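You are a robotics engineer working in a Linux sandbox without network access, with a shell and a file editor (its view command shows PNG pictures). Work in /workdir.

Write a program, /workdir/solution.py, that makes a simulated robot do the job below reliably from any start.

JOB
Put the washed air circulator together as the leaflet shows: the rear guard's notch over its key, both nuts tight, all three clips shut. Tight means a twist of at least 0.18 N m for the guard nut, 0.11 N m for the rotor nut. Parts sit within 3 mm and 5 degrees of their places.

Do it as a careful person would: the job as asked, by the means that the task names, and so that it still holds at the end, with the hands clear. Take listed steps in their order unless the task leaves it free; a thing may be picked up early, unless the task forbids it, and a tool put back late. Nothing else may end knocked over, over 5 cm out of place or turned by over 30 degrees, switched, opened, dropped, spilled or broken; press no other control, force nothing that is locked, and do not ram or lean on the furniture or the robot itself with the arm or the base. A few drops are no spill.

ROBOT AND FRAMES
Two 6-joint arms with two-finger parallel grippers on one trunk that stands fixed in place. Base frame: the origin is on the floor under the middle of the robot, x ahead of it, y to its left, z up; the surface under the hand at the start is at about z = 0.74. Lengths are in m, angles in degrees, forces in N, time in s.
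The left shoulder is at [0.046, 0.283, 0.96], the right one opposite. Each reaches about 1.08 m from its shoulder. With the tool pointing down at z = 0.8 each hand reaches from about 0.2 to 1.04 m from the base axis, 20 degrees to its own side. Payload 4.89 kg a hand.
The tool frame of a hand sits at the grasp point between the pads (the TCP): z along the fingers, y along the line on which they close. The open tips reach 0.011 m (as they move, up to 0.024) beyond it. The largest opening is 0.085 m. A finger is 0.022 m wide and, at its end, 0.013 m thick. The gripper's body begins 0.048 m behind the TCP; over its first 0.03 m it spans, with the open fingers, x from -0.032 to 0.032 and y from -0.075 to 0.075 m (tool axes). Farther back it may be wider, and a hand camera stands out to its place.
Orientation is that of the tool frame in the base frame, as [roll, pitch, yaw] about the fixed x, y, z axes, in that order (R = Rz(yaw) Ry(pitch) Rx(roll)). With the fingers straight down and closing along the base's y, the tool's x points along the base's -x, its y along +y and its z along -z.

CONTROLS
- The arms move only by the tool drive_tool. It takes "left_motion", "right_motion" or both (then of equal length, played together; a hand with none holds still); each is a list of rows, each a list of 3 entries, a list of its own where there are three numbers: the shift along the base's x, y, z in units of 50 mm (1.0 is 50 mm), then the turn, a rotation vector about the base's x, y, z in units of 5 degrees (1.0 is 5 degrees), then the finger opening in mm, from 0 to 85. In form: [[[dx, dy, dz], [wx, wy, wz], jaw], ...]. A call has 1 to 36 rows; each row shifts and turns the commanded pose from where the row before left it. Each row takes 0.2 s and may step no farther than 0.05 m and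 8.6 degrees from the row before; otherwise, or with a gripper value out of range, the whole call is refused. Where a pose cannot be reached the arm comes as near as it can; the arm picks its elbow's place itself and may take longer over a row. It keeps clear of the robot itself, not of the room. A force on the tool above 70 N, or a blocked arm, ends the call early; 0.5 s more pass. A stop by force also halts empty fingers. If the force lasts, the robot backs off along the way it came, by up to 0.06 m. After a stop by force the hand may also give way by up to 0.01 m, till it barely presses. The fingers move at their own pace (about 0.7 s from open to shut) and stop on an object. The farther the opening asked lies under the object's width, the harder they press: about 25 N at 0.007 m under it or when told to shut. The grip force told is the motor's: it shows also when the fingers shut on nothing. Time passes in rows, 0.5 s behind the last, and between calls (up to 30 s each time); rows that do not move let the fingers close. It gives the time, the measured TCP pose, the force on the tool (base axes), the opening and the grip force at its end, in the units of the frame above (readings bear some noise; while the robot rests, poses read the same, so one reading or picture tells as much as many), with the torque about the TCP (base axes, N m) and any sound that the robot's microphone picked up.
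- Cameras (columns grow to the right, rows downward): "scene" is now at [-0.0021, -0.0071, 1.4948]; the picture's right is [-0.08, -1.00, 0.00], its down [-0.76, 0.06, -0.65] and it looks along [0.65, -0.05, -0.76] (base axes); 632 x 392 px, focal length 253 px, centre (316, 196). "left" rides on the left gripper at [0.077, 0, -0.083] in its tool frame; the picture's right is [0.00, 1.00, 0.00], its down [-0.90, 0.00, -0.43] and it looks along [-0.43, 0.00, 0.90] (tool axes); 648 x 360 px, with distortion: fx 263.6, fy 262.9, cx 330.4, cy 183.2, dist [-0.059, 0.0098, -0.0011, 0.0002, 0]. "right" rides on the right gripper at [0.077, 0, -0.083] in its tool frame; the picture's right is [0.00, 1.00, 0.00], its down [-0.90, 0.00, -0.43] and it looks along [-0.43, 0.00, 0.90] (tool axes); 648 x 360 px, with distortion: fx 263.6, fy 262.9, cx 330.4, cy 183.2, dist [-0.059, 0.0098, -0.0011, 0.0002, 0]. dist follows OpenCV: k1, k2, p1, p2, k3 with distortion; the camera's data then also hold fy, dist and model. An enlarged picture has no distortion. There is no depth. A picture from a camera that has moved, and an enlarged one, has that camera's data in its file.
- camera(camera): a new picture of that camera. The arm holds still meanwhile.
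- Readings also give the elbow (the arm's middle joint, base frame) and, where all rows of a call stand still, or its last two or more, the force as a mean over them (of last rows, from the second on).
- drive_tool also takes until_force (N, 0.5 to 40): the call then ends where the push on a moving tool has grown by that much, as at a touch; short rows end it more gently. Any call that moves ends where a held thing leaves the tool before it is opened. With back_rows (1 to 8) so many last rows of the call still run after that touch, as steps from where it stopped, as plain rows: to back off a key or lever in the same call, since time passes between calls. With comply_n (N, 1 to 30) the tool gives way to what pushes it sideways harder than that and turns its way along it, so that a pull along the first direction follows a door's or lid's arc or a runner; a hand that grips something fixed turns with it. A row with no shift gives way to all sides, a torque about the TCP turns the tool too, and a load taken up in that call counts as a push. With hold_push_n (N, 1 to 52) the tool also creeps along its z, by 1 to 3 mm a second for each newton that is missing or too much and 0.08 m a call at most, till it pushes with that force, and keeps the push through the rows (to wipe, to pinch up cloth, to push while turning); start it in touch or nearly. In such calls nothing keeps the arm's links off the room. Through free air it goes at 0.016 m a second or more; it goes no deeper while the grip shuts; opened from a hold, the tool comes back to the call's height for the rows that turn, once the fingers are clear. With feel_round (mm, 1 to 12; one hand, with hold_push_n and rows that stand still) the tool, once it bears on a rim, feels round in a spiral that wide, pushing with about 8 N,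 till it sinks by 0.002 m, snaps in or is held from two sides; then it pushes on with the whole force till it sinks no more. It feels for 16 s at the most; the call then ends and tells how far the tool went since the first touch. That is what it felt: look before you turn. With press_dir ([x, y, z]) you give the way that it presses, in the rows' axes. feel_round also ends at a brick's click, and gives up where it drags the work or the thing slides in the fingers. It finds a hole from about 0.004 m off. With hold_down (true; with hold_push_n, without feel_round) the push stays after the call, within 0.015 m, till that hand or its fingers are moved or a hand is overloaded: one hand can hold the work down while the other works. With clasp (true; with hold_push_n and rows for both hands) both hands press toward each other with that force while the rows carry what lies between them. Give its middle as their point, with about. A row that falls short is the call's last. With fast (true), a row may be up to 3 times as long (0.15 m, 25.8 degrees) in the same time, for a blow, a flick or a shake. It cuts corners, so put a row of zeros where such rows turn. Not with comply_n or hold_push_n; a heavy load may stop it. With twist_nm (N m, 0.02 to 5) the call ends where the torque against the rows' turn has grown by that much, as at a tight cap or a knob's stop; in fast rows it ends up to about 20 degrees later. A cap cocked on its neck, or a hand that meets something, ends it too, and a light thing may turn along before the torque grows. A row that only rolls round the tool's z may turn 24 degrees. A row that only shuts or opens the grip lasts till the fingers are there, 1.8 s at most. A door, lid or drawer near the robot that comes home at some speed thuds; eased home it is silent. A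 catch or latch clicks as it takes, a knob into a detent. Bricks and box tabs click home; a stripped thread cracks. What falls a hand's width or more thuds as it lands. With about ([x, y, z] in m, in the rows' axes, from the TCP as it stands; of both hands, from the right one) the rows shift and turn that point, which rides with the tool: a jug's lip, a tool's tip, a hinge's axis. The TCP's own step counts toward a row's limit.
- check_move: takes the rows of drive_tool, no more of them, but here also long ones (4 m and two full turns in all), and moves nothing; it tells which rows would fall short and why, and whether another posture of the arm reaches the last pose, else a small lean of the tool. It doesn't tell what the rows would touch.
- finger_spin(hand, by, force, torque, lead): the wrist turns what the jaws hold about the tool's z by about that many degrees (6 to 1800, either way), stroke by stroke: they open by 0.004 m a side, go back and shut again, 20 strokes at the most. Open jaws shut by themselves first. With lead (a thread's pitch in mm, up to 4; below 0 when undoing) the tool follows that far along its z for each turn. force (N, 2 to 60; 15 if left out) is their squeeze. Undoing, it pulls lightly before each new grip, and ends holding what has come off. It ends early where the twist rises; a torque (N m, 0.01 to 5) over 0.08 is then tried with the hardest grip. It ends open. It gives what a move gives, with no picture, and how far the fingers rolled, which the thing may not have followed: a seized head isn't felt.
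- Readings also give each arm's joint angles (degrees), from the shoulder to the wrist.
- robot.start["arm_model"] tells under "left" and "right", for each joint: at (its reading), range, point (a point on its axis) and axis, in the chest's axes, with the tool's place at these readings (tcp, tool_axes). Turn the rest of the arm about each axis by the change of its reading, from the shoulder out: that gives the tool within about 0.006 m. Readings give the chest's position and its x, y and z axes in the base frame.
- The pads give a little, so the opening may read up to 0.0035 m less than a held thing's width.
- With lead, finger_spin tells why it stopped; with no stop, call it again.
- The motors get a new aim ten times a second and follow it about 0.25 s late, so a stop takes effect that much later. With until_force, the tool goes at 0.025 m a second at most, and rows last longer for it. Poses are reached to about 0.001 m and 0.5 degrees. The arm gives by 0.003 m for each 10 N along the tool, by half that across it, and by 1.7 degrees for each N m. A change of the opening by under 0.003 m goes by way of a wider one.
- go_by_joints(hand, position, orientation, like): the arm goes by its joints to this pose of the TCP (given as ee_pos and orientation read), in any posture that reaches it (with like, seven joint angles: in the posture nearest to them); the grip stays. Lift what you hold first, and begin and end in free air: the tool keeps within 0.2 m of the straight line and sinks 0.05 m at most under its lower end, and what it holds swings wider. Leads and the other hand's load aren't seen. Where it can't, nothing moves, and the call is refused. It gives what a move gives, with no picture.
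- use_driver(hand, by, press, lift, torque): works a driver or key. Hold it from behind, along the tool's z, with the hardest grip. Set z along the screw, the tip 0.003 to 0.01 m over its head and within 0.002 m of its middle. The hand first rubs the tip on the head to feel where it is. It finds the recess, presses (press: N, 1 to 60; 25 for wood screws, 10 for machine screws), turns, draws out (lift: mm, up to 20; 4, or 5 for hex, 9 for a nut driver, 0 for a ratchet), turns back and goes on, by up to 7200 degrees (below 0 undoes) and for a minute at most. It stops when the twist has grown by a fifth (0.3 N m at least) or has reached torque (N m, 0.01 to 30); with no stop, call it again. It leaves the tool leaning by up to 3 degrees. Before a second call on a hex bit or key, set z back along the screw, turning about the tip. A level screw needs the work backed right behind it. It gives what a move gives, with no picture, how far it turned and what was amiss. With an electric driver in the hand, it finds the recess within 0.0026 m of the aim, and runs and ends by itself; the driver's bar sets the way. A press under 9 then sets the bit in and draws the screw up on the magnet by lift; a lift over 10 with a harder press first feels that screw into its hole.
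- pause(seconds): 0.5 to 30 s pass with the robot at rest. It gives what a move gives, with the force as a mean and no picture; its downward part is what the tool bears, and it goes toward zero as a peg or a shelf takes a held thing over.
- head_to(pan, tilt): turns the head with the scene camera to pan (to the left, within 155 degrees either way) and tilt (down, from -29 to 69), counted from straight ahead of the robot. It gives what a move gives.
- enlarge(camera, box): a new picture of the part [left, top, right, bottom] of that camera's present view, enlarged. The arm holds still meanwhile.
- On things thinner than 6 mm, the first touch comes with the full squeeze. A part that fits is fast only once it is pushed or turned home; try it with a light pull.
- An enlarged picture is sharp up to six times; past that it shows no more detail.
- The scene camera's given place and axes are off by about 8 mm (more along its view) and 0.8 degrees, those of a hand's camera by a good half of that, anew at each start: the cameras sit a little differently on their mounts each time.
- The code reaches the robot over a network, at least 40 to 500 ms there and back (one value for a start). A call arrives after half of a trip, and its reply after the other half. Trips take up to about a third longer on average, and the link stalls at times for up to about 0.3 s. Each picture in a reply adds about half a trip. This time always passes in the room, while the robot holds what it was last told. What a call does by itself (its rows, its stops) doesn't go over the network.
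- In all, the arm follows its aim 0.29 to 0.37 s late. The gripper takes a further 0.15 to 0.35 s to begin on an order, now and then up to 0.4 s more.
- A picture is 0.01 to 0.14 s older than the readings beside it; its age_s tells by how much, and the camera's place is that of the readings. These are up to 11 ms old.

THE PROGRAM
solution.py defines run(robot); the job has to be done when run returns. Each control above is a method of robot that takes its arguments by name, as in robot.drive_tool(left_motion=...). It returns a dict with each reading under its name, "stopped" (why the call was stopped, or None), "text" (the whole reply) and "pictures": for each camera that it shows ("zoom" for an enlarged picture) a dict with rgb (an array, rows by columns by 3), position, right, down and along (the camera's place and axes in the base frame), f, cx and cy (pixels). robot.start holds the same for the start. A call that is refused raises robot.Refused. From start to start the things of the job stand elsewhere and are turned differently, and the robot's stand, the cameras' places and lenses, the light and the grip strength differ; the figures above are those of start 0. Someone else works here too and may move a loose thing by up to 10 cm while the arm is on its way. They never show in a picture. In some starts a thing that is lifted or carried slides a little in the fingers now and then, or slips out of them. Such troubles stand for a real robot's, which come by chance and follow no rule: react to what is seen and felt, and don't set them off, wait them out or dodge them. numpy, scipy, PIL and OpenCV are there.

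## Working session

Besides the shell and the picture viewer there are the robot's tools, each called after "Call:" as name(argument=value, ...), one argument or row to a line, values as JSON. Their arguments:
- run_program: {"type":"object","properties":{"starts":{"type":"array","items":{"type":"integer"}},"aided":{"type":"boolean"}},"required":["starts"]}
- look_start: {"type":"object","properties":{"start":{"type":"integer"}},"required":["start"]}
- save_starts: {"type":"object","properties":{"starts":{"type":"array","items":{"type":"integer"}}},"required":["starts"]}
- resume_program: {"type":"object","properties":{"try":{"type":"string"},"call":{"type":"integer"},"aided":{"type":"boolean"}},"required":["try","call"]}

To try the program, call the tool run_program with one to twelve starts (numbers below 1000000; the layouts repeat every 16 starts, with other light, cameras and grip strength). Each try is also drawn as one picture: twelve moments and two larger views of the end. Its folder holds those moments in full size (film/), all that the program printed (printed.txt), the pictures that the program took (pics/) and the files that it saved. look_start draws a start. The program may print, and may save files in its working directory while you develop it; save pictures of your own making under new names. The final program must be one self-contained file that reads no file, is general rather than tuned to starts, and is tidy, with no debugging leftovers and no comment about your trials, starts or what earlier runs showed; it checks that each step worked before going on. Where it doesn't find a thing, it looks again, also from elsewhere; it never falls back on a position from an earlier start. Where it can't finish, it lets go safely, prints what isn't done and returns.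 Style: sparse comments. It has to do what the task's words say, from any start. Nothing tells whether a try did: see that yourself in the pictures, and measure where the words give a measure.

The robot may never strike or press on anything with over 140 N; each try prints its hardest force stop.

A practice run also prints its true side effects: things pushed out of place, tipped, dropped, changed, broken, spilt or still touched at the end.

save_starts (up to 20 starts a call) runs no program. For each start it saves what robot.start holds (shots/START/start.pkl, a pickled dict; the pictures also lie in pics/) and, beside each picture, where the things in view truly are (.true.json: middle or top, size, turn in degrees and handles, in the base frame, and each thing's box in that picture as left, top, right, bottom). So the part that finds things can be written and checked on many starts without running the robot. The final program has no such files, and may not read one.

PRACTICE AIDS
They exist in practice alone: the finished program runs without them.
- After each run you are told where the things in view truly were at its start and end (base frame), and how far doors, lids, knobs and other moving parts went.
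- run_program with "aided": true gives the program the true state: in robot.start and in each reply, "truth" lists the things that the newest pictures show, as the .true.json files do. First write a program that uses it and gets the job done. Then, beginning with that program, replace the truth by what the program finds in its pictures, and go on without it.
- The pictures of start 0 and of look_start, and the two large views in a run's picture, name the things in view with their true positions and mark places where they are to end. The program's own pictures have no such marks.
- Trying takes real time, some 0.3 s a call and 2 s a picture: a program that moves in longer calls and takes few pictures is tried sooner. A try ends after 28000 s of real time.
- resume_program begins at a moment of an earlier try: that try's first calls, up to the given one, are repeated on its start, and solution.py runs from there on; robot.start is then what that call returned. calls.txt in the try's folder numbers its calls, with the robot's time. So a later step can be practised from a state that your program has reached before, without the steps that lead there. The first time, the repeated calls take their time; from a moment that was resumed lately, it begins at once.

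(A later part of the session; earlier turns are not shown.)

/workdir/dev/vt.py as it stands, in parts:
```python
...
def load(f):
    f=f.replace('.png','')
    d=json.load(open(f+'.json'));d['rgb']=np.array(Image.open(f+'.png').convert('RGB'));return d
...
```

View /workdir/pics/m.png

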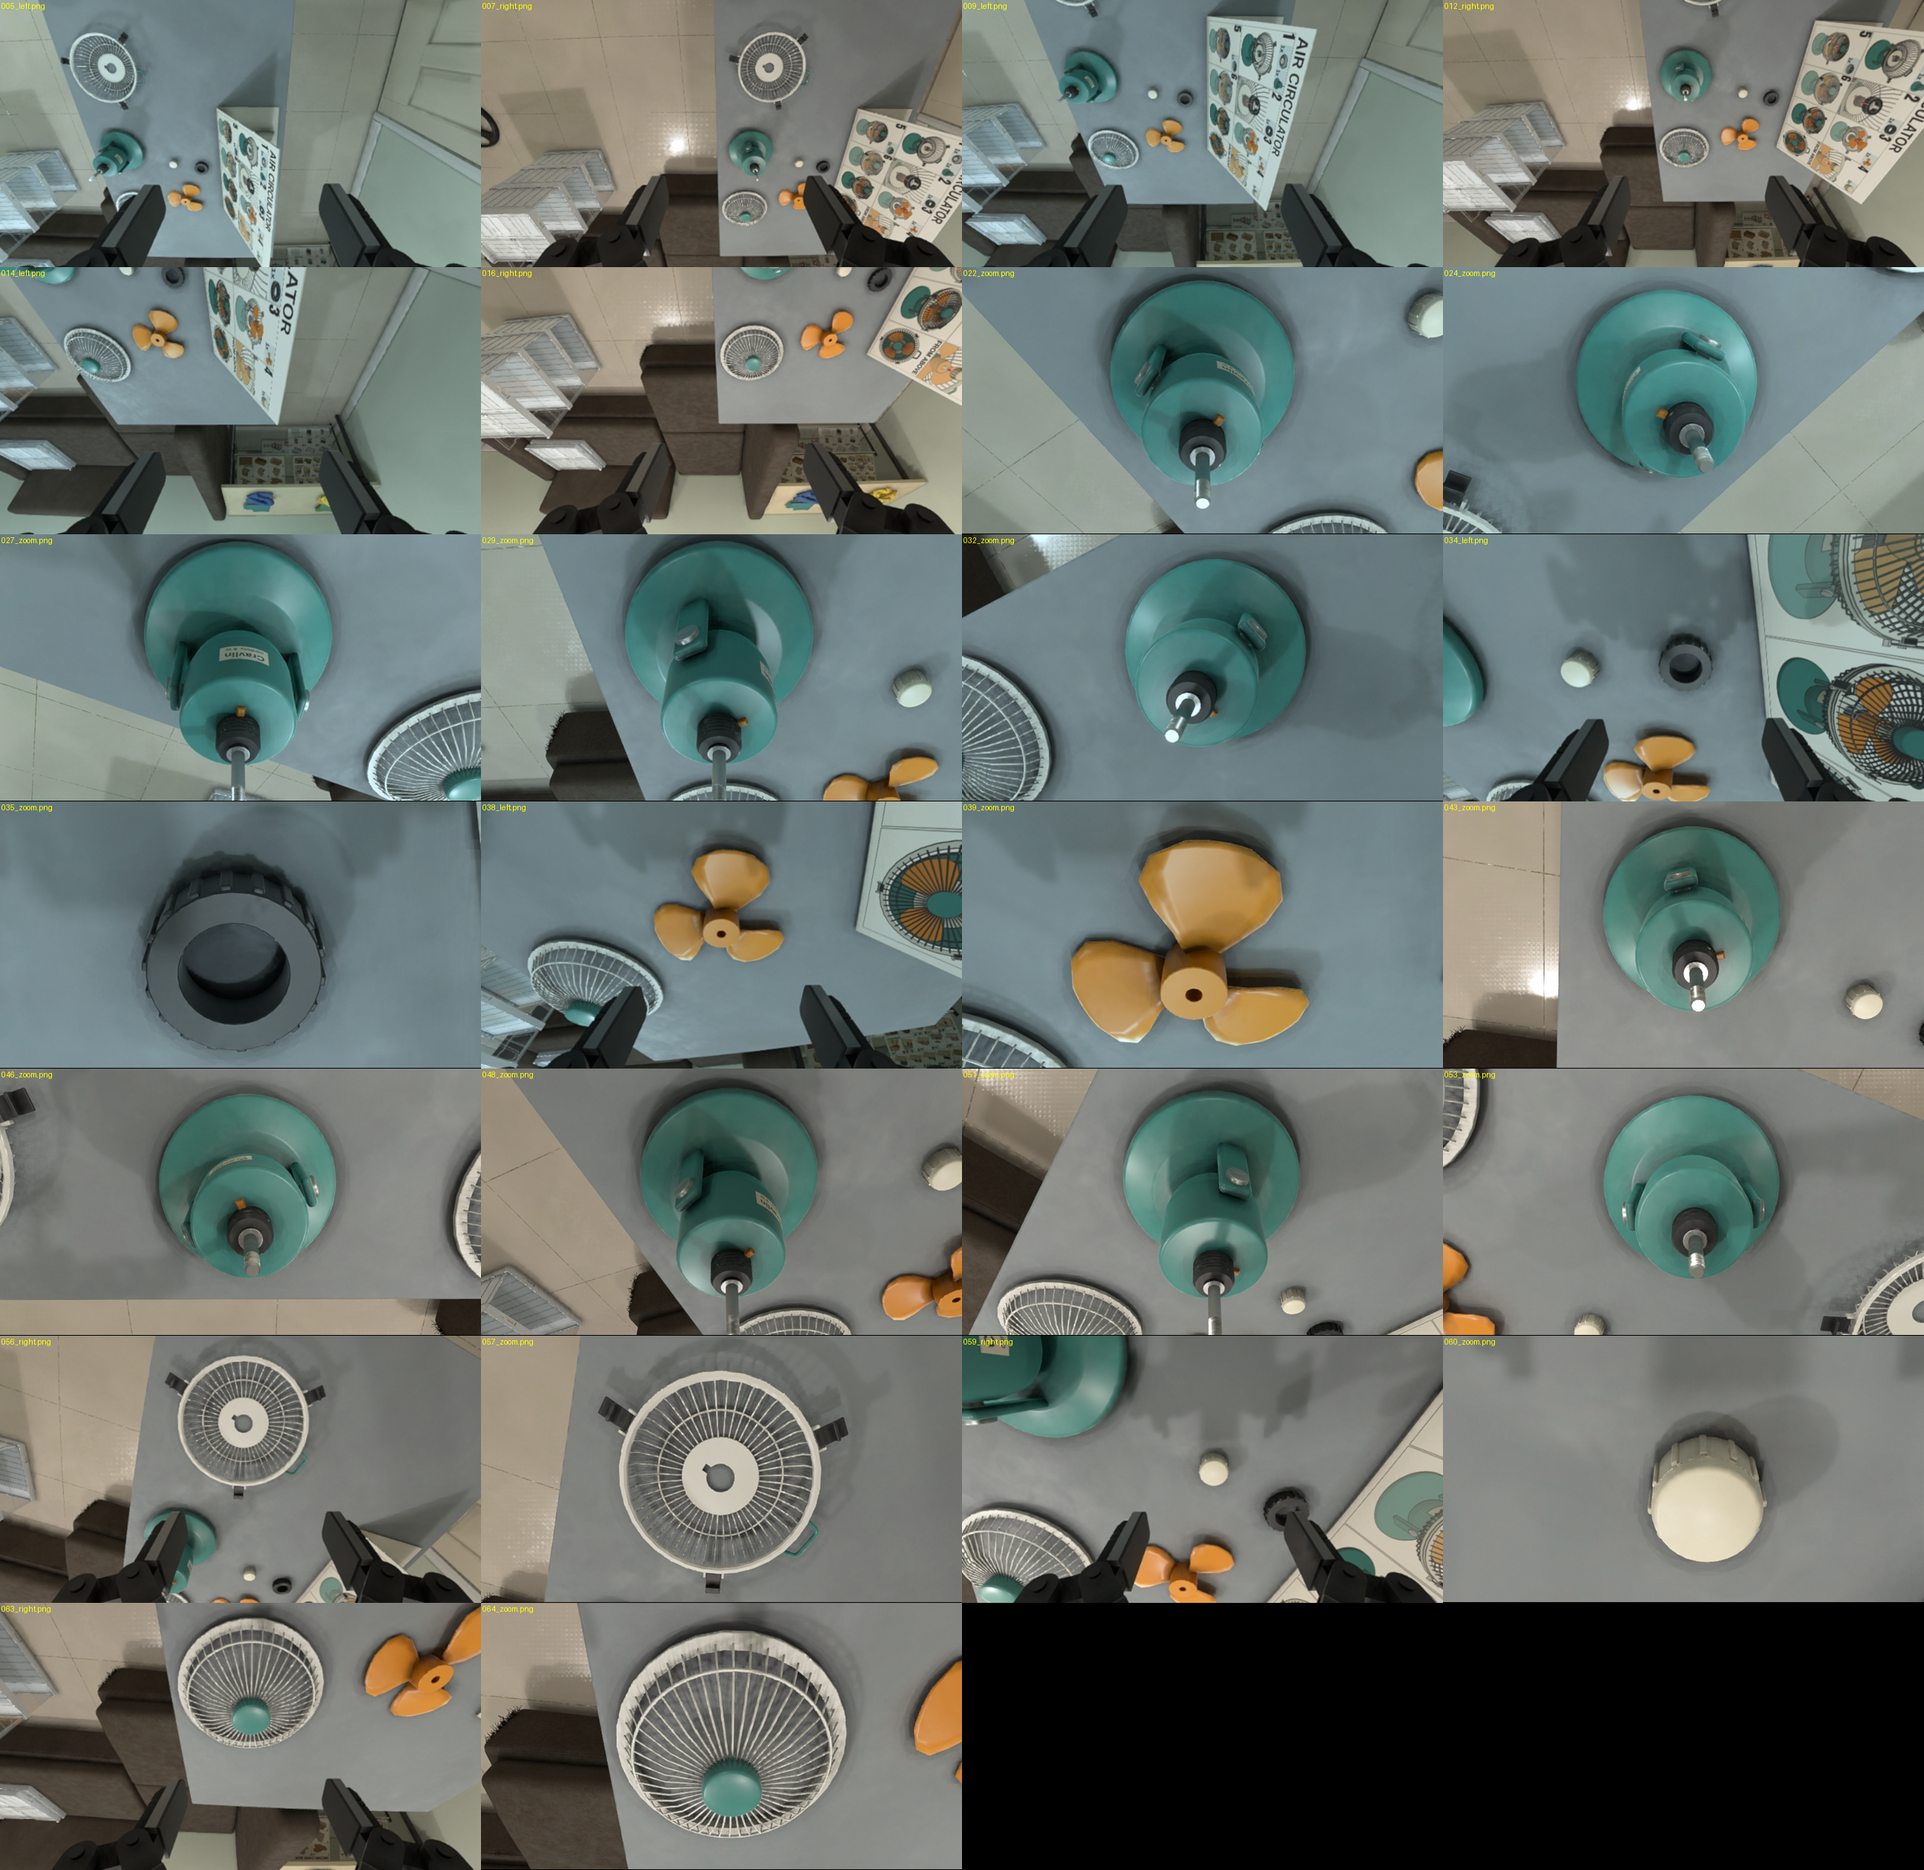

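Call:
run_program(
  starts=[18,19,20,21,22,23,24,25,26,27,28,29],
  aided=true,
)

```text
start 18: the program ran to its end; ended at 96 s after 53 calls; force stops 0; side effects: none; picture: runs/017_start18/film.png
truly, at the start (base frame, m): circulator motor middle [0.781, 0.055, 0.824], turned -20.0 degrees; rear wire guard middle [0.767, 0.403, 0.761], turned -7.0 degrees; rotor middle [0.974, -0.214, 0.754], turned -163.0 degrees; front wire guard middle [0.757, -0.236, 0.769], turned 92.0 degrees; guard nut middle [0.957, 0.166, 0.748], turned 4.0 degrees; rotor nut middle [0.905, -0.085, 0.751], turned 135.0 degrees; lower guard clip middle [0.753, 0.287, 0.777], turned to -0.0 degrees (shut 90.0, open 0.0); left guard clip middle [0.679, 0.458, 0.777], turned to -0.0 degrees (shut 90.0, open 0.0); right guard clip middle [0.864, 0.437, 0.777], turned to -0.0 degrees (shut 90.0, open 0.0)
truly, at the end (base frame, m): circulator motor middle [0.781, 0.055, 0.824], turned -20.0 degrees; rear wire guard middle [0.767, 0.403, 0.761], turned -7.0 degrees; rotor middle [0.974, -0.214, 0.754], turned -163.0 degrees; front wire guard middle [0.757, -0.236, 0.769], turned 92.0 degrees; guard nut middle [0.957, 0.166, 0.748], turned 4.0 degrees; rotor nut middle [0.905, -0.085, 0.751], turned 135.0 degrees
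truly, parts that move: lower guard clip turns from 90 (shut) to 0 (open) degrees: -0 at the start, -0 to -0 on the way, -0 at the end; left guard clip turns from 90 (shut) to 0 (open) degrees: -0 at the start, -0 to -0 on the way, -0 at the end; right guard clip turns from 90 (shut) to 0 (open) degrees: -0 at the start, -0 to -0 on the way, -0 at the end
leaf None
left motor cost 0.0
left rear wire guard 0 [-0.0014 -0.0013 -0.0007]
left guard nut 10 [-0.0011  0.0009 -0.0003]
right motor cost 5.0
right rotor nut 5 [ 0.     -0.0007 -0.0003]
right rotor 10 [-0.0008  0.0011  0.0006]
right front wire guard 0 [-0.0001  0.0006 -0.0007]

start 19: the program ran to its end; ended at 93 s after 53 calls; force stops 0; side effects: none; picture: runs/017_start19/film.png
truly, at the start (base frame, m): circulator motor middle [0.687, 0.079, 0.824], turned 90.0 degrees; rear wire guard middle [0.757, 0.38, 0.761], turned 93.0 degrees; rotor middle [0.981, -0.214, 0.754], turned 169.0 degrees; front wire guard middle [0.711, -0.22, 0.769], turned -151.0 degrees; guard nut middle [0.998, 0.23, 0.748], turned -65.0 degrees; rotor nut middle [0.878, 0.025, 0.751], turned 46.0 degrees; left guard clip middle [0.718, 0.285, 0.777], turned to -0.0 degrees (shut 90.0, open 0.0); right guard clip middle [0.707, 0.471, 0.777], turned to -0.0 degrees (shut 90.0, open 0.0); lower guard clip middle [0.874, 0.387, 0.777], turned to -0.0 degrees (shut 90.0, open 0.0)
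truly, at the end (base frame, m): circulator motor middle [0.687, 0.079, 0.824], turned 90.0 degrees; rear wire guard middle [0.757, 0.38, 0.761], turned 93.0 degrees; rotor middle [0.981, -0.214, 0.754], turned 169.0 degrees; front wire guard middle [0.711, -0.22, 0.769], turned -151.0 degrees; guard nut middle [0.998, 0.23, 0.748], turned -65.0 degrees; rotor nut middle [0.878, 0.025, 0.751], turned 46.0 degrees
truly, parts that move: left guard clip turns from 90 (shut) to 0 (open) degrees: -0 at the start, -0 to -0 on the way, -0 at the end; right guard clip turns from 90 (shut) to 0 (open) degrees: -0 at the start, -0 to -0 on the way, -0 at the end; lower guard clip turns from 90 (shut) to 0 (open) degrees: -0 at the start, -0 to -0 on the way, -0 at the end
leaf None
left motor cost 1.2722218725854065e-16
left rear wire guard 0 [-0.0002  0.0012  0.0006]
left guard nut 15 [-0.0006 -0.0008 -0.0011]
left rotor nut 8 [ 0.0009 -0.0005  0.0014]
right motor cost 6.361109362927034e-17
right rotor 10 [-0.0004 -0.0003 -0.0007]
right front wire guard 0 [0.0001 0.0007 0.0018]

start 20: the program ran to its end; ended at 98 s after 53 calls; force stops 0; side effects: none; picture: runs/017_start20/film.png
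truly, at the start (base frame, m): circulator motor middle [0.77, 0.205, 0.824], turned -90.0 degrees; rear wire guard middle [0.787, 0.487, 0.761], turned -158.0 degrees; rotor middle [0.943, -0.097, 0.754], turned 113.0 degrees; front wire guard middle [0.712, -0.111, 0.769], turned 2.0 degrees; guard nut middle [0.65, 0.216, 0.748], turned 31.0 degrees; rotor nut middle [0.878, 0.244, 0.751], turned 89.0 degrees; right guard clip middle [0.716, 0.412, 0.777], turned to -0.0 degrees (shut 90.0, open 0.0)
truly, at the end (base frame, m): circulator motor middle [0.77, 0.205, 0.824], turned -90.0 degrees; rear wire guard middle [0.787, 0.487, 0.761], turned -158.0 degrees; rotor middle [0.943, -0.097, 0.754], turned 113.0 degrees; front wire guard middle [0.712, -0.111, 0.769], turned 2.0 degrees; guard nut middle [0.65, 0.216, 0.748], turned 31.0 degrees; rotor nut middle [0.878, 0.244, 0.751], turned 89.0 degrees
truly, parts that move: right guard clip turns from 90 (shut) to 0 (open) degrees: -0 at the start, -0 to -0 on the way, -0 at the end; left guard clip turns from 90 (shut) to 0 (open) degrees: -0 at the start, -0 to -0 on the way, -0 at the end; lower guard clip turns from 90 (shut) to 0 (open) degrees: -0 at the start, -0 to -0 on the way, -0 at the end
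leaf None
left motor cost 1.2722218725854065e-16
left rear wire guard 0 [-0.0009 -0.0004  0.0002]
left guard nut 10 [ 0.0002  0.0027 -0.0021]
left rotor nut 48 [-0.0023 -0.0025  0.0028]
right motor cost 15.0
right rotor 10 [ 0.0002  0.0004 -0.001 ]
right front wire guard 0 [-0.0005  0.0005 -0.0004]

start 21: the program ran to its end; ended at 103 s after 53 calls; force stops 0; side effects: none; picture: runs/017_start21/film.png
truly, at the start (base frame, m): circulator motor middle [0.804, -0.256, 0.824], turned -99.0 degrees; rear wire guard middle [0.52, -0.171, 0.761], turned -4.0 degrees; rotor middle [0.945, -0.054, 0.754], turned 79.0 degrees; front wire guard middle [1.008, -0.251, 0.769], turned -91.0 degrees; guard nut middle [0.676, -0.174, 0.748], turned -77.0 degrees; rotor nut middle [0.744, -0.045, 0.751], turned 4.0 degrees; lower guard clip middle [0.512, -0.288, 0.777], turned to -0.0 degrees (shut 90.0, open 0.0); right guard clip middle [0.616, -0.134, 0.777], turned to -0.0 degrees (shut 90.0, open 0.0); left guard clip middle [0.43, -0.121, 0.777], turned to -0.0 degrees (shut 90.0, open 0.0); leaflet middle [0.916, 0.156, 0.873], turned 1.0 degrees
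truly, at the end (base frame, m): circulator motor middle [0.804, -0.256, 0.824], turned -99.0 degrees; rear wire guard middle [0.52, -0.171, 0.761], turned -4.0 degrees; rotor middle [0.945, -0.054, 0.754], turned 79.0 degrees; front wire guard middle [1.008, -0.251, 0.769], turned -91.0 degrees; guard nut middle [0.676, -0.174, 0.748], turned -77.0 degrees; rotor nut middle [0.744, -0.045, 0.751], turned 4.0 degrees; lower guard clip middle [0.512, -0.288, 0.777], turned to -0.0 degrees (shut 90.0, open 0.0)
truly, parts that move: lower guard clip turns from 90 (shut) to 0 (open) degrees: -0 at the start, -0 to -0 on the way, -0 at the end; right guard clip turns from 90 (shut) to 0 (open) degrees: -0 at the start, -0 to -0 on the way, -0 at the end; left guard clip turns from 90 (shut) to 0 (open) degrees: -0 at the start, -0 to -0 on the way, -0 at the end
leaf (0.916, 0.156, 1.0)
left motor cost 25.0
left guard nut 0 [ 0.0009  0.0004 -0.0001]
right motor cost 1.7493050748049341e-16
right rear wire guard 0 [-0.0004 -0.0003  0.0006]
right rotor nut 0 [ 0.0012  0.     -0.0003]
right rotor 15 [ 0.0004 -0.0011 -0.0001]
right front wire guard 15 [-0.0006  0.0002 -0.0005]

start 22: the program ran to its end; ended at 100 s after 53 calls; force stops 0; side effects: none; picture: runs/017_start22/film.png
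truly, at the start (base frame, m): circulator motor middle [0.798, -0.046, 0.824], turned -18.0 degrees; rear wire guard middle [0.55, -0.11, 0.761], turned 99.0 degrees; rotor middle [1.079, 0.137, 0.754], turned -105.0 degrees; front wire guard middle [1.028, -0.118, 0.769], turned -174.0 degrees; guard nut middle [0.665, 0.109, 0.748], turned -53.0 degrees; rotor nut middle [0.814, 0.129, 0.751], turned -154.0 degrees; left guard clip middle [0.52, -0.208, 0.777], turned to -0.0 degrees (shut 90.0, open 0.0); lower guard clip middle [0.666, -0.092, 0.777], turned to -0.0 degrees (shut 90.0, open 0.0); leaflet middle [0.759, 0.288, 0.873], turned -1.0 degrees; right guard clip middle [0.492, -0.024, 0.777], turned to -0.0 degrees (shut 90.0, open 0.0)
truly, at the end (base frame, m): circulator motor middle [0.798, -0.046, 0.824], turned -18.0 degrees; rear wire guard middle [0.55, -0.11, 0.761], turned 99.0 degrees; rotor middle [1.079, 0.137, 0.754], turned -105.0 degrees; front wire guard middle [1.028, -0.118, 0.769], turned -174.0 degrees; guard nut middle [0.665, 0.109, 0.748], turned -53.0 degrees; rotor nut middle [0.814, 0.129, 0.751], turned -154.0 degrees
truly, parts that move: left guard clip turns from 90 (shut) to 0 (open) degrees: -0 at the start, -0 to -0 on the way, -0 at the end; lower guard clip turns from 90 (shut) to 0 (open) degrees: -0 at the start, -0 to -0 on the way, -0 at the end; right guard clip turns from 90 (shut) to 0 (open) degrees: -0 at the start, -0 to -0 on the way, -0 at the end
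leaf (0.759, 0.288, -1.0)
left motor cost 5.0
left rear wire guard 0 [-0.0004  0.0005  0.0005]
left guard nut 0 [ 0.0005  0.     -0.001 ]
left rotor nut 3 [ 0.     -0.0004  0.0002]
left rotor 56 [0.0001 0.0002 0.0004]
right motor cost 1.2722218725854065e-16
right front wire guard 25 [ 0.0002  0.0001 -0.    ]

start 23: the program ran to its end; ended at 115 s after 53 calls; force stops 0; side effects: none; picture: runs/017_start23/film.png
truly, at the start (base frame, m): circulator motor middle [0.763, 0.126, 0.824], turned 26.0 degrees; rear wire guard middle [0.811, 0.419, 0.761], turned -135.0 degrees; rotor middle [0.945, -0.172, 0.754], turned 10.0 degrees; front wire guard middle [0.724, -0.188, 0.769], turned -29.0 degrees; guard nut middle [0.927, 0.154, 0.748], turned -119.0 degrees; rotor nut middle [0.979, 0.08, 0.751], turned -121.0 degrees; right guard clip middle [0.777, 0.321, 0.777], turned to -0.0 degrees (shut 90.0, open 0.0)
truly, at the end (base frame, m): circulator motor middle [0.763, 0.126, 0.824], turned 26.0 degrees; rear wire guard middle [0.811, 0.419, 0.761], turned -135.0 degrees; rotor middle [0.945, -0.172, 0.754], turned 10.0 degrees; front wire guard middle [0.724, -0.188, 0.769], turned -29.0 degrees; guard nut middle [0.927, 0.154, 0.748], turned -119.0 degrees; rotor nut middle [0.979, 0.08, 0.751], turned -121.0 degrees
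truly, parts that move: right guard clip turns from 90 (shut) to 0 (open) degrees: -0 at the start, -0 to -0 on the way, -0 at the end; left guard clip turns from 90 (shut) to 0 (open) degrees: -0 at the start, -0 to -0 on the way, -0 at the end; lower guard clip turns from 90 (shut) to 0 (open) degrees: -0 at the start, -0 to -0 on the way, -0 at the end
leaf None
left motor cost 9.541664044390551e-17
left rear wire guard 0 [ 0.0007 -0.0001  0.0004]
left guard nut 12 [-0.0004  0.0011 -0.0008]
left rotor nut 26 [0.0004 0.     0.0001]
right motor cost 10.0
right rotor 10 [-0.0008  0.001  -0.    ]
right front wire guard 0 [ 0.0012 -0.      0.0002]

start 24: the program ran to its end; ended at 111 s after 50 calls; force stops 0; side effects: none; picture: runs/017_start24/film.png
truly, at the start (base frame, m): circulator motor middle [0.792, 0.212, 0.824], turned -65.0 degrees; rear wire guard middle [0.787, 0.462, 0.761], turned -5.0 degrees; rotor middle [0.952, -0.194, 0.754], turned -95.0 degrees; front wire guard middle [0.721, -0.219, 0.769], turned 178.0 degrees; guard nut middle [0.812, 0.039, 0.748], turned -34.0 degrees; rotor nut middle [0.928, 0.21, 0.751], turned 70.0 degrees; lower guard clip middle [0.776, 0.345, 0.777], turned to -0.0 degrees (shut 90.0, open 0.0); left guard clip middle [0.699, 0.515, 0.777], turned to -0.0 degrees (shut 90.0, open 0.0); right guard clip middle [0.884, 0.497, 0.777], turned to -0.0 degrees (shut 90.0, open 0.0)
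truly, at the end (base frame, m): circulator motor middle [0.792, 0.212, 0.824], turned -65.0 degrees; rear wire guard middle [0.787, 0.462, 0.761], turned -5.0 degrees; rotor middle [0.952, -0.194, 0.754], turned -95.0 degrees; front wire guard middle [0.721, -0.219, 0.769], turned 178.0 degrees; guard nut middle [0.812, 0.039, 0.748], turned -34.0 degrees; rotor nut middle [0.928, 0.21, 0.751], turned 70.0 degrees
truly, parts that move: lower guard clip turns from 90 (shut) to 0 (open) degrees: -0 at the start, -0 to -0 on the way, -0 at the end; left guard clip turns from 90 (shut) to 0 (open) degrees: -0 at the start, -0 to -0 on the way, -0 at the end; right guard clip turns from 90 (shut) to 0 (open) degrees: -0 at the start, -0 to -0 on the way, -0 at the end
leaf None
left motor cost 1.2722218725854065e-16
left rear wire guard 0 [-0.0003  0.0006  0.0002]
right motor cost 20.0
right guard nut 2 [ 0.      0.0003 -0.0004]
right rotor 10 [ 0.0004 -0.0006  0.0009]
right front wire guard 0 [ 0.0005  0.001  -0.002 ]

start 25: the program ran to its end; ended at 112 s after 53 calls; force stops 0; side effects: none; picture: runs/017_start25/film.png
truly, at the start (base frame, m): circulator motor middle [0.761, 0.176, 0.824], turned 119.0 degrees; rear wire guard middle [0.764, 0.517, 0.761], turned -106.0 degrees; rotor middle [0.957, -0.137, 0.754], turned -164.0 degrees; front wire guard middle [0.739, -0.077, 0.769], turned -101.0 degrees; guard nut middle [0.929, 0.198, 0.748], turned -57.0 degrees; rotor nut middle [0.868, 0.337, 0.751], turned 116.0 degrees; right guard clip middle [0.78, 0.415, 0.777], turned to -0.0 degrees (shut 90.0, open 0.0); lower guard clip middle [0.652, 0.55, 0.777], turned to -0.0 degrees (shut 90.0, open 0.0)
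truly, at the end (base frame, m): circulator motor middle [0.761, 0.176, 0.824], turned 119.0 degrees; rear wire guard middle [0.764, 0.517, 0.761], turned -106.0 degrees; rotor middle [0.957, -0.137, 0.754], turned -164.0 degrees; front wire guard middle [0.739, -0.077, 0.769], turned -101.0 degrees; guard nut middle [0.929, 0.198, 0.748], turned -57.0 degrees; rotor nut middle [0.868, 0.337, 0.751], turned 116.0 degrees
truly, parts that move: right guard clip turns from 90 (shut) to 0 (open) degrees: -0 at the start, -0 to -0 on the way, -0 at the end; lower guard clip turns from 90 (shut) to 0 (open) degrees: -0 at the start, -0 to -0 on the way, -0 at the end; left guard clip turns from 90 (shut) to 0 (open) degrees: -0 at the start, -0 to -0 on the way, -0 at the end
leaf None
left motor cost 9.541664044390549e-17
left rear wire guard 0 [0.0009 0.0005 0.001 ]
left guard nut 12 [-0.0009 -0.0005 -0.001 ]
left rotor nut 0 [-0.0009  0.0004  0.0004]
right motor cost 11.344431799909465
right rotor 10 [ 0.0008  0.0006 -0.0004]
right front wire guard 0 [-0.001  -0.      0.0004]

start 26: the program ran to its end; ended at 114 s after 54 calls; force stops 0; side effects: none; picture: runs/017_start26/film.png
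truly, at the start (base frame, m): circulator motor middle [0.771, -0.07, 0.824], turned 155.0 degrees; rear wire guard middle [0.486, -0.211, 0.761], turned 179.0 degrees; rotor middle [0.967, -0.023, 0.754], turned 3.0 degrees; front wire guard middle [1.061, -0.227, 0.769], turned 11.0 degrees; guard nut middle [0.679, -0.329, 0.748], turned 81.0 degrees; rotor nut middle [0.614, 0.019, 0.751], turned -23.0 degrees; leaflet middle [0.788, 0.164, 0.873], turned 1.0 degrees; lower guard clip middle [0.487, -0.093, 0.777], turned to -0.0 degrees (shut 90.0, open 0.0); left guard clip middle [0.578, -0.256, 0.777], turned to -0.0 degrees (shut 90.0, open 0.0); right guard clip middle [0.392, -0.254, 0.777], turned to -0.0 degrees (shut 90.0, open 0.0)
truly, at the end (base frame, m): circulator motor middle [0.771, -0.07, 0.824], turned 155.0 degrees; rear wire guard middle [0.486, -0.211, 0.761], turned 179.0 degrees; rotor middle [0.967, -0.023, 0.754], turned 3.0 degrees; front wire guard middle [1.061, -0.227, 0.769], turned 11.0 degrees; guard nut middle [0.679, -0.329, 0.748], turned 81.0 degrees; rotor nut middle [0.614, 0.019, 0.751], turned -23.0 degrees; right guard clip middle [0.392, -0.254, 0.777], turned to -0.0 degrees (shut 90.0, open 0.0)
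truly, parts that move: lower guard clip turns from 90 (shut) to 0 (open) degrees: -0 at the start, -0 to -0 on the way, -0 at the end; left guard clip turns from 90 (shut) to 0 (open) degrees: -0 at the start, -0 to -0 on the way, -0 at the end; right guard clip turns from 90 (shut) to 0 (open) degrees: -0 at the start, -0 to -0 on the way, -0 at the end
leaf (0.788, 0.164, 1.0)
left motor cost 5.0
left rotor nut 0 [ 0.0017 -0.0009 -0.0007]
right motor cost 1.9083328088781097e-16
right rear wire guard 0 [ 0.0002 -0.0016  0.0007]
right guard nut 0 [ 0.0005 -0.0003  0.0009]
right rotor 29 [-0.0005  0.0009  0.0011]
right front wire guard 25 [-0.0003 -0.0004 -0.0028]

start 27: the program ran to its end; ended at 106 s after 53 calls; force stops 0; side effects: none; picture: runs/017_start27/film.png
truly, at the start (base frame, m): circulator motor middle [0.729, 0.132, 0.824], turned 0.0 degrees; rear wire guard middle [0.779, 0.416, 0.761], turned -121.0 degrees; rotor middle [0.98, -0.2, 0.754], turned 94.0 degrees; front wire guard middle [0.731, -0.136, 0.769], turned 19.0 degrees; guard nut middle [0.904, 0.089, 0.748], turned 16.0 degrees; rotor nut middle [0.998, 0.1, 0.751], turned 105.0 degrees; right guard clip middle [0.769, 0.313, 0.777], turned to -0.0 degrees (shut 90.0, open 0.0); lower guard clip middle [0.678, 0.476, 0.777], turned to -0.0 degrees (shut 90.0, open 0.0)
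truly, at the end (base frame, m): circulator motor middle [0.729, 0.132, 0.824], turned 0.0 degrees; rear wire guard middle [0.779, 0.416, 0.761], turned -121.0 degrees; rotor middle [0.98, -0.2, 0.754], turned 94.0 degrees; front wire guard middle [0.731, -0.136, 0.769], turned 19.0 degrees; guard nut middle [0.904, 0.089, 0.748], turned 16.0 degrees; rotor nut middle [0.998, 0.1, 0.751], turned 105.0 degrees
truly, parts that move: right guard clip turns from 90 (shut) to 0 (open) degrees: -0 at the start, -0 to -0 on the way, -0 at the end; lower guard clip turns from 90 (shut) to 0 (open) degrees: -0 at the start, -0 to -0 on the way, -0 at the end; left guard clip turns from 90 (shut) to 0 (open) degrees: -0 at the start, -0 to -0 on the way, -0 at the end
leaf None
left motor cost 1.590277340731758e-16
left rear wire guard 0 [-0.0001  0.001   0.0005]
left guard nut 12 [-0.0004 -0.0009 -0.0002]
left rotor nut 20 [ 0.0011 -0.0002  0.0003]
right motor cost 5.0
right rotor 11 [ 0.0002 -0.0003  0.0004]
right front wire guard 0 [-0.0008 -0.0007 -0.001 ]

start 28: the program ran to its end; ended at 124 s after 53 calls; force stops 0; side effects: none; picture: runs/017_start28/film.png
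truly, at the start (base frame, m): circulator motor middle [0.712, 0.175, 0.824], turned 172.0 degrees; rear wire guard middle [0.791, 0.532, 0.761], turned -164.0 degrees; rotor middle [0.95, -0.091, 0.754], turned -147.0 degrees; front wire guard middle [0.734, -0.035, 0.769], turned -86.0 degrees; guard nut middle [0.858, 0.265, 0.748], turned 80.0 degrees; rotor nut middle [0.774, 0.296, 0.751], turned -144.0 degrees; right guard clip middle [0.713, 0.463, 0.777], turned to -0.0 degrees (shut 90.0, open 0.0)
truly, at the end (base frame, m): circulator motor middle [0.712, 0.175, 0.824], turned 172.0 degrees; rear wire guard middle [0.791, 0.532, 0.761], turned -164.0 degrees; rotor middle [0.95, -0.091, 0.754], turned -147.0 degrees; front wire guard middle [0.734, -0.035, 0.769], turned -86.0 degrees; guard nut middle [0.858, 0.265, 0.748], turned 80.0 degrees; rotor nut middle [0.774, 0.296, 0.751], turned -144.0 degrees
truly, parts that move: right guard clip turns from 90 (shut) to 0 (open) degrees: -0 at the start, -0 to -0 on the way, -0 at the end; left guard clip turns from 90 (shut) to 0 (open) degrees: -0 at the start, -0 to -0 on the way, -0 at the end; lower guard clip turns from 90 (shut) to 0 (open) degrees: -0 at the start, -0 to -0 on the way, -0 at the end
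leaf None
left motor cost 9.541664044390551e-17
left rear wire guard 0 [ 0.0004  0.0009 -0.0002]
left guard nut 6 [-0.0001 -0.0001  0.0001]
left rotor nut 12 [-0.0003 -0.0008 -0.0002]
left front wire guard 0 [ 0.0002  0.0015 -0.0004]
right motor cost 5.000000000000001
right rotor 15 [-0.0004 -0.0006  0.0011]

start 29: the program ran to its end; ended at 95 s after 53 calls; force stops 0; side effects: none; picture: runs/017_start29/film.png
truly, at the start (base frame, m): circulator motor middle [0.699, -0.208, 0.824], turned -157.0 degrees; rear wire guard middle [0.433, -0.172, 0.761], turned 10.0 degrees; rotor middle [0.968, -0.016, 0.754], turned -102.0 degrees; front wire guard middle [1.05, -0.246, 0.769], turned -25.0 degrees; guard nut middle [0.559, 0.014, 0.748], turned 97.0 degrees; rotor nut middle [0.676, -0.047, 0.751], turned 167.0 degrees; leaflet middle [0.824, 0.202, 0.873], turned -3.0 degrees; right guard clip middle [0.517, -0.112, 0.777], turned to -0.0 degrees (shut 90.0, open 0.0)
truly, at the end (base frame, m): circulator motor middle [0.699, -0.208, 0.824], turned -157.0 degrees; rear wire guard middle [0.433, -0.172, 0.761], turned 10.0 degrees; rotor middle [0.968, -0.016, 0.754], turned -102.0 degrees; front wire guard middle [1.05, -0.246, 0.769], turned -25.0 degrees; guard nut middle [0.559, 0.014, 0.748], turned 97.0 degrees; rotor nut middle [0.676, -0.047, 0.751], turned 167.0 degrees; lower guard clip middle [0.454, -0.287, 0.777], turned to -0.0 degrees (shut 90.0, open 0.0)
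truly, parts that move: right guard clip turns from 90 (shut) to 0 (open) degrees: -0 at the start, -0 to -0 on the way, -0 at the end; lower guard clip turns from 90 (shut) to 0 (open) degrees: -0 at the start, -0 to -0 on the way, -0 at the end; left guard clip turns from 90 (shut) to 0 (open) degrees: -0 at the start, -0 to -0 on the way, -0 at the end
leaf (0.824, 0.202, -3.0)
left motor cost 10.0
left guard nut 0 [ 0.0003 -0.0018  0.0007]
left rotor nut 2 [-0.0024  0.003   0.0012]
right motor cost 4.7708320221952755e-17
right rear wire guard 0 [-0.0013  0.0008  0.0008]
right rotor 20 [ 0.0009 -0.001   0.0007]
right front wire guard 25 [-0.      0.0015  0.0015]
```

```bash
cd /workdir; ls runs; df -h . | tail -n 1
```

```text
002_start3
003_start3
004_start3
005_start3
006_start3
007_start3
008_start3
009_start3
010_start3
011_start3
012_start3
013_start3
014_start3
015_start3
016_start0
016_start1
017_start18
017_start19
017_start20
017_start21
017_start22
017_start23
017_start24
017_start25
017_start26
017_start27
017_start28
017_start29
/dev/vda        252G  2.0G   80G   3% /
```

```bash
cd /workdir && mkdir -p data && for d in runs/016_* runs/017_*; do cp $d/data.pkl data/${d##*start}.pkl; done; python3 - <<'E'
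import pickle,glob,numpy as np
from PIL import Image
rows=[]
ims=[]
for f in sorted(glob.glob('data/*.pkl'),key=lambda s:int(s[5:-4])):
    L=pickle.load(open(f,'rb'))['log']
    sv=[l for l in L if l['tag']=='survey']
    ims+= [sv[2]['pic']['rgb'],sv[3]['pic']['rgb']]
W=np.vstack([np.hstack(ims[i:i+4]) for i in range(0,28,4)])
Image.fromarray(W).resize((1944,1890)).save('pics/m.png')
E
```

```text
(no output)
```

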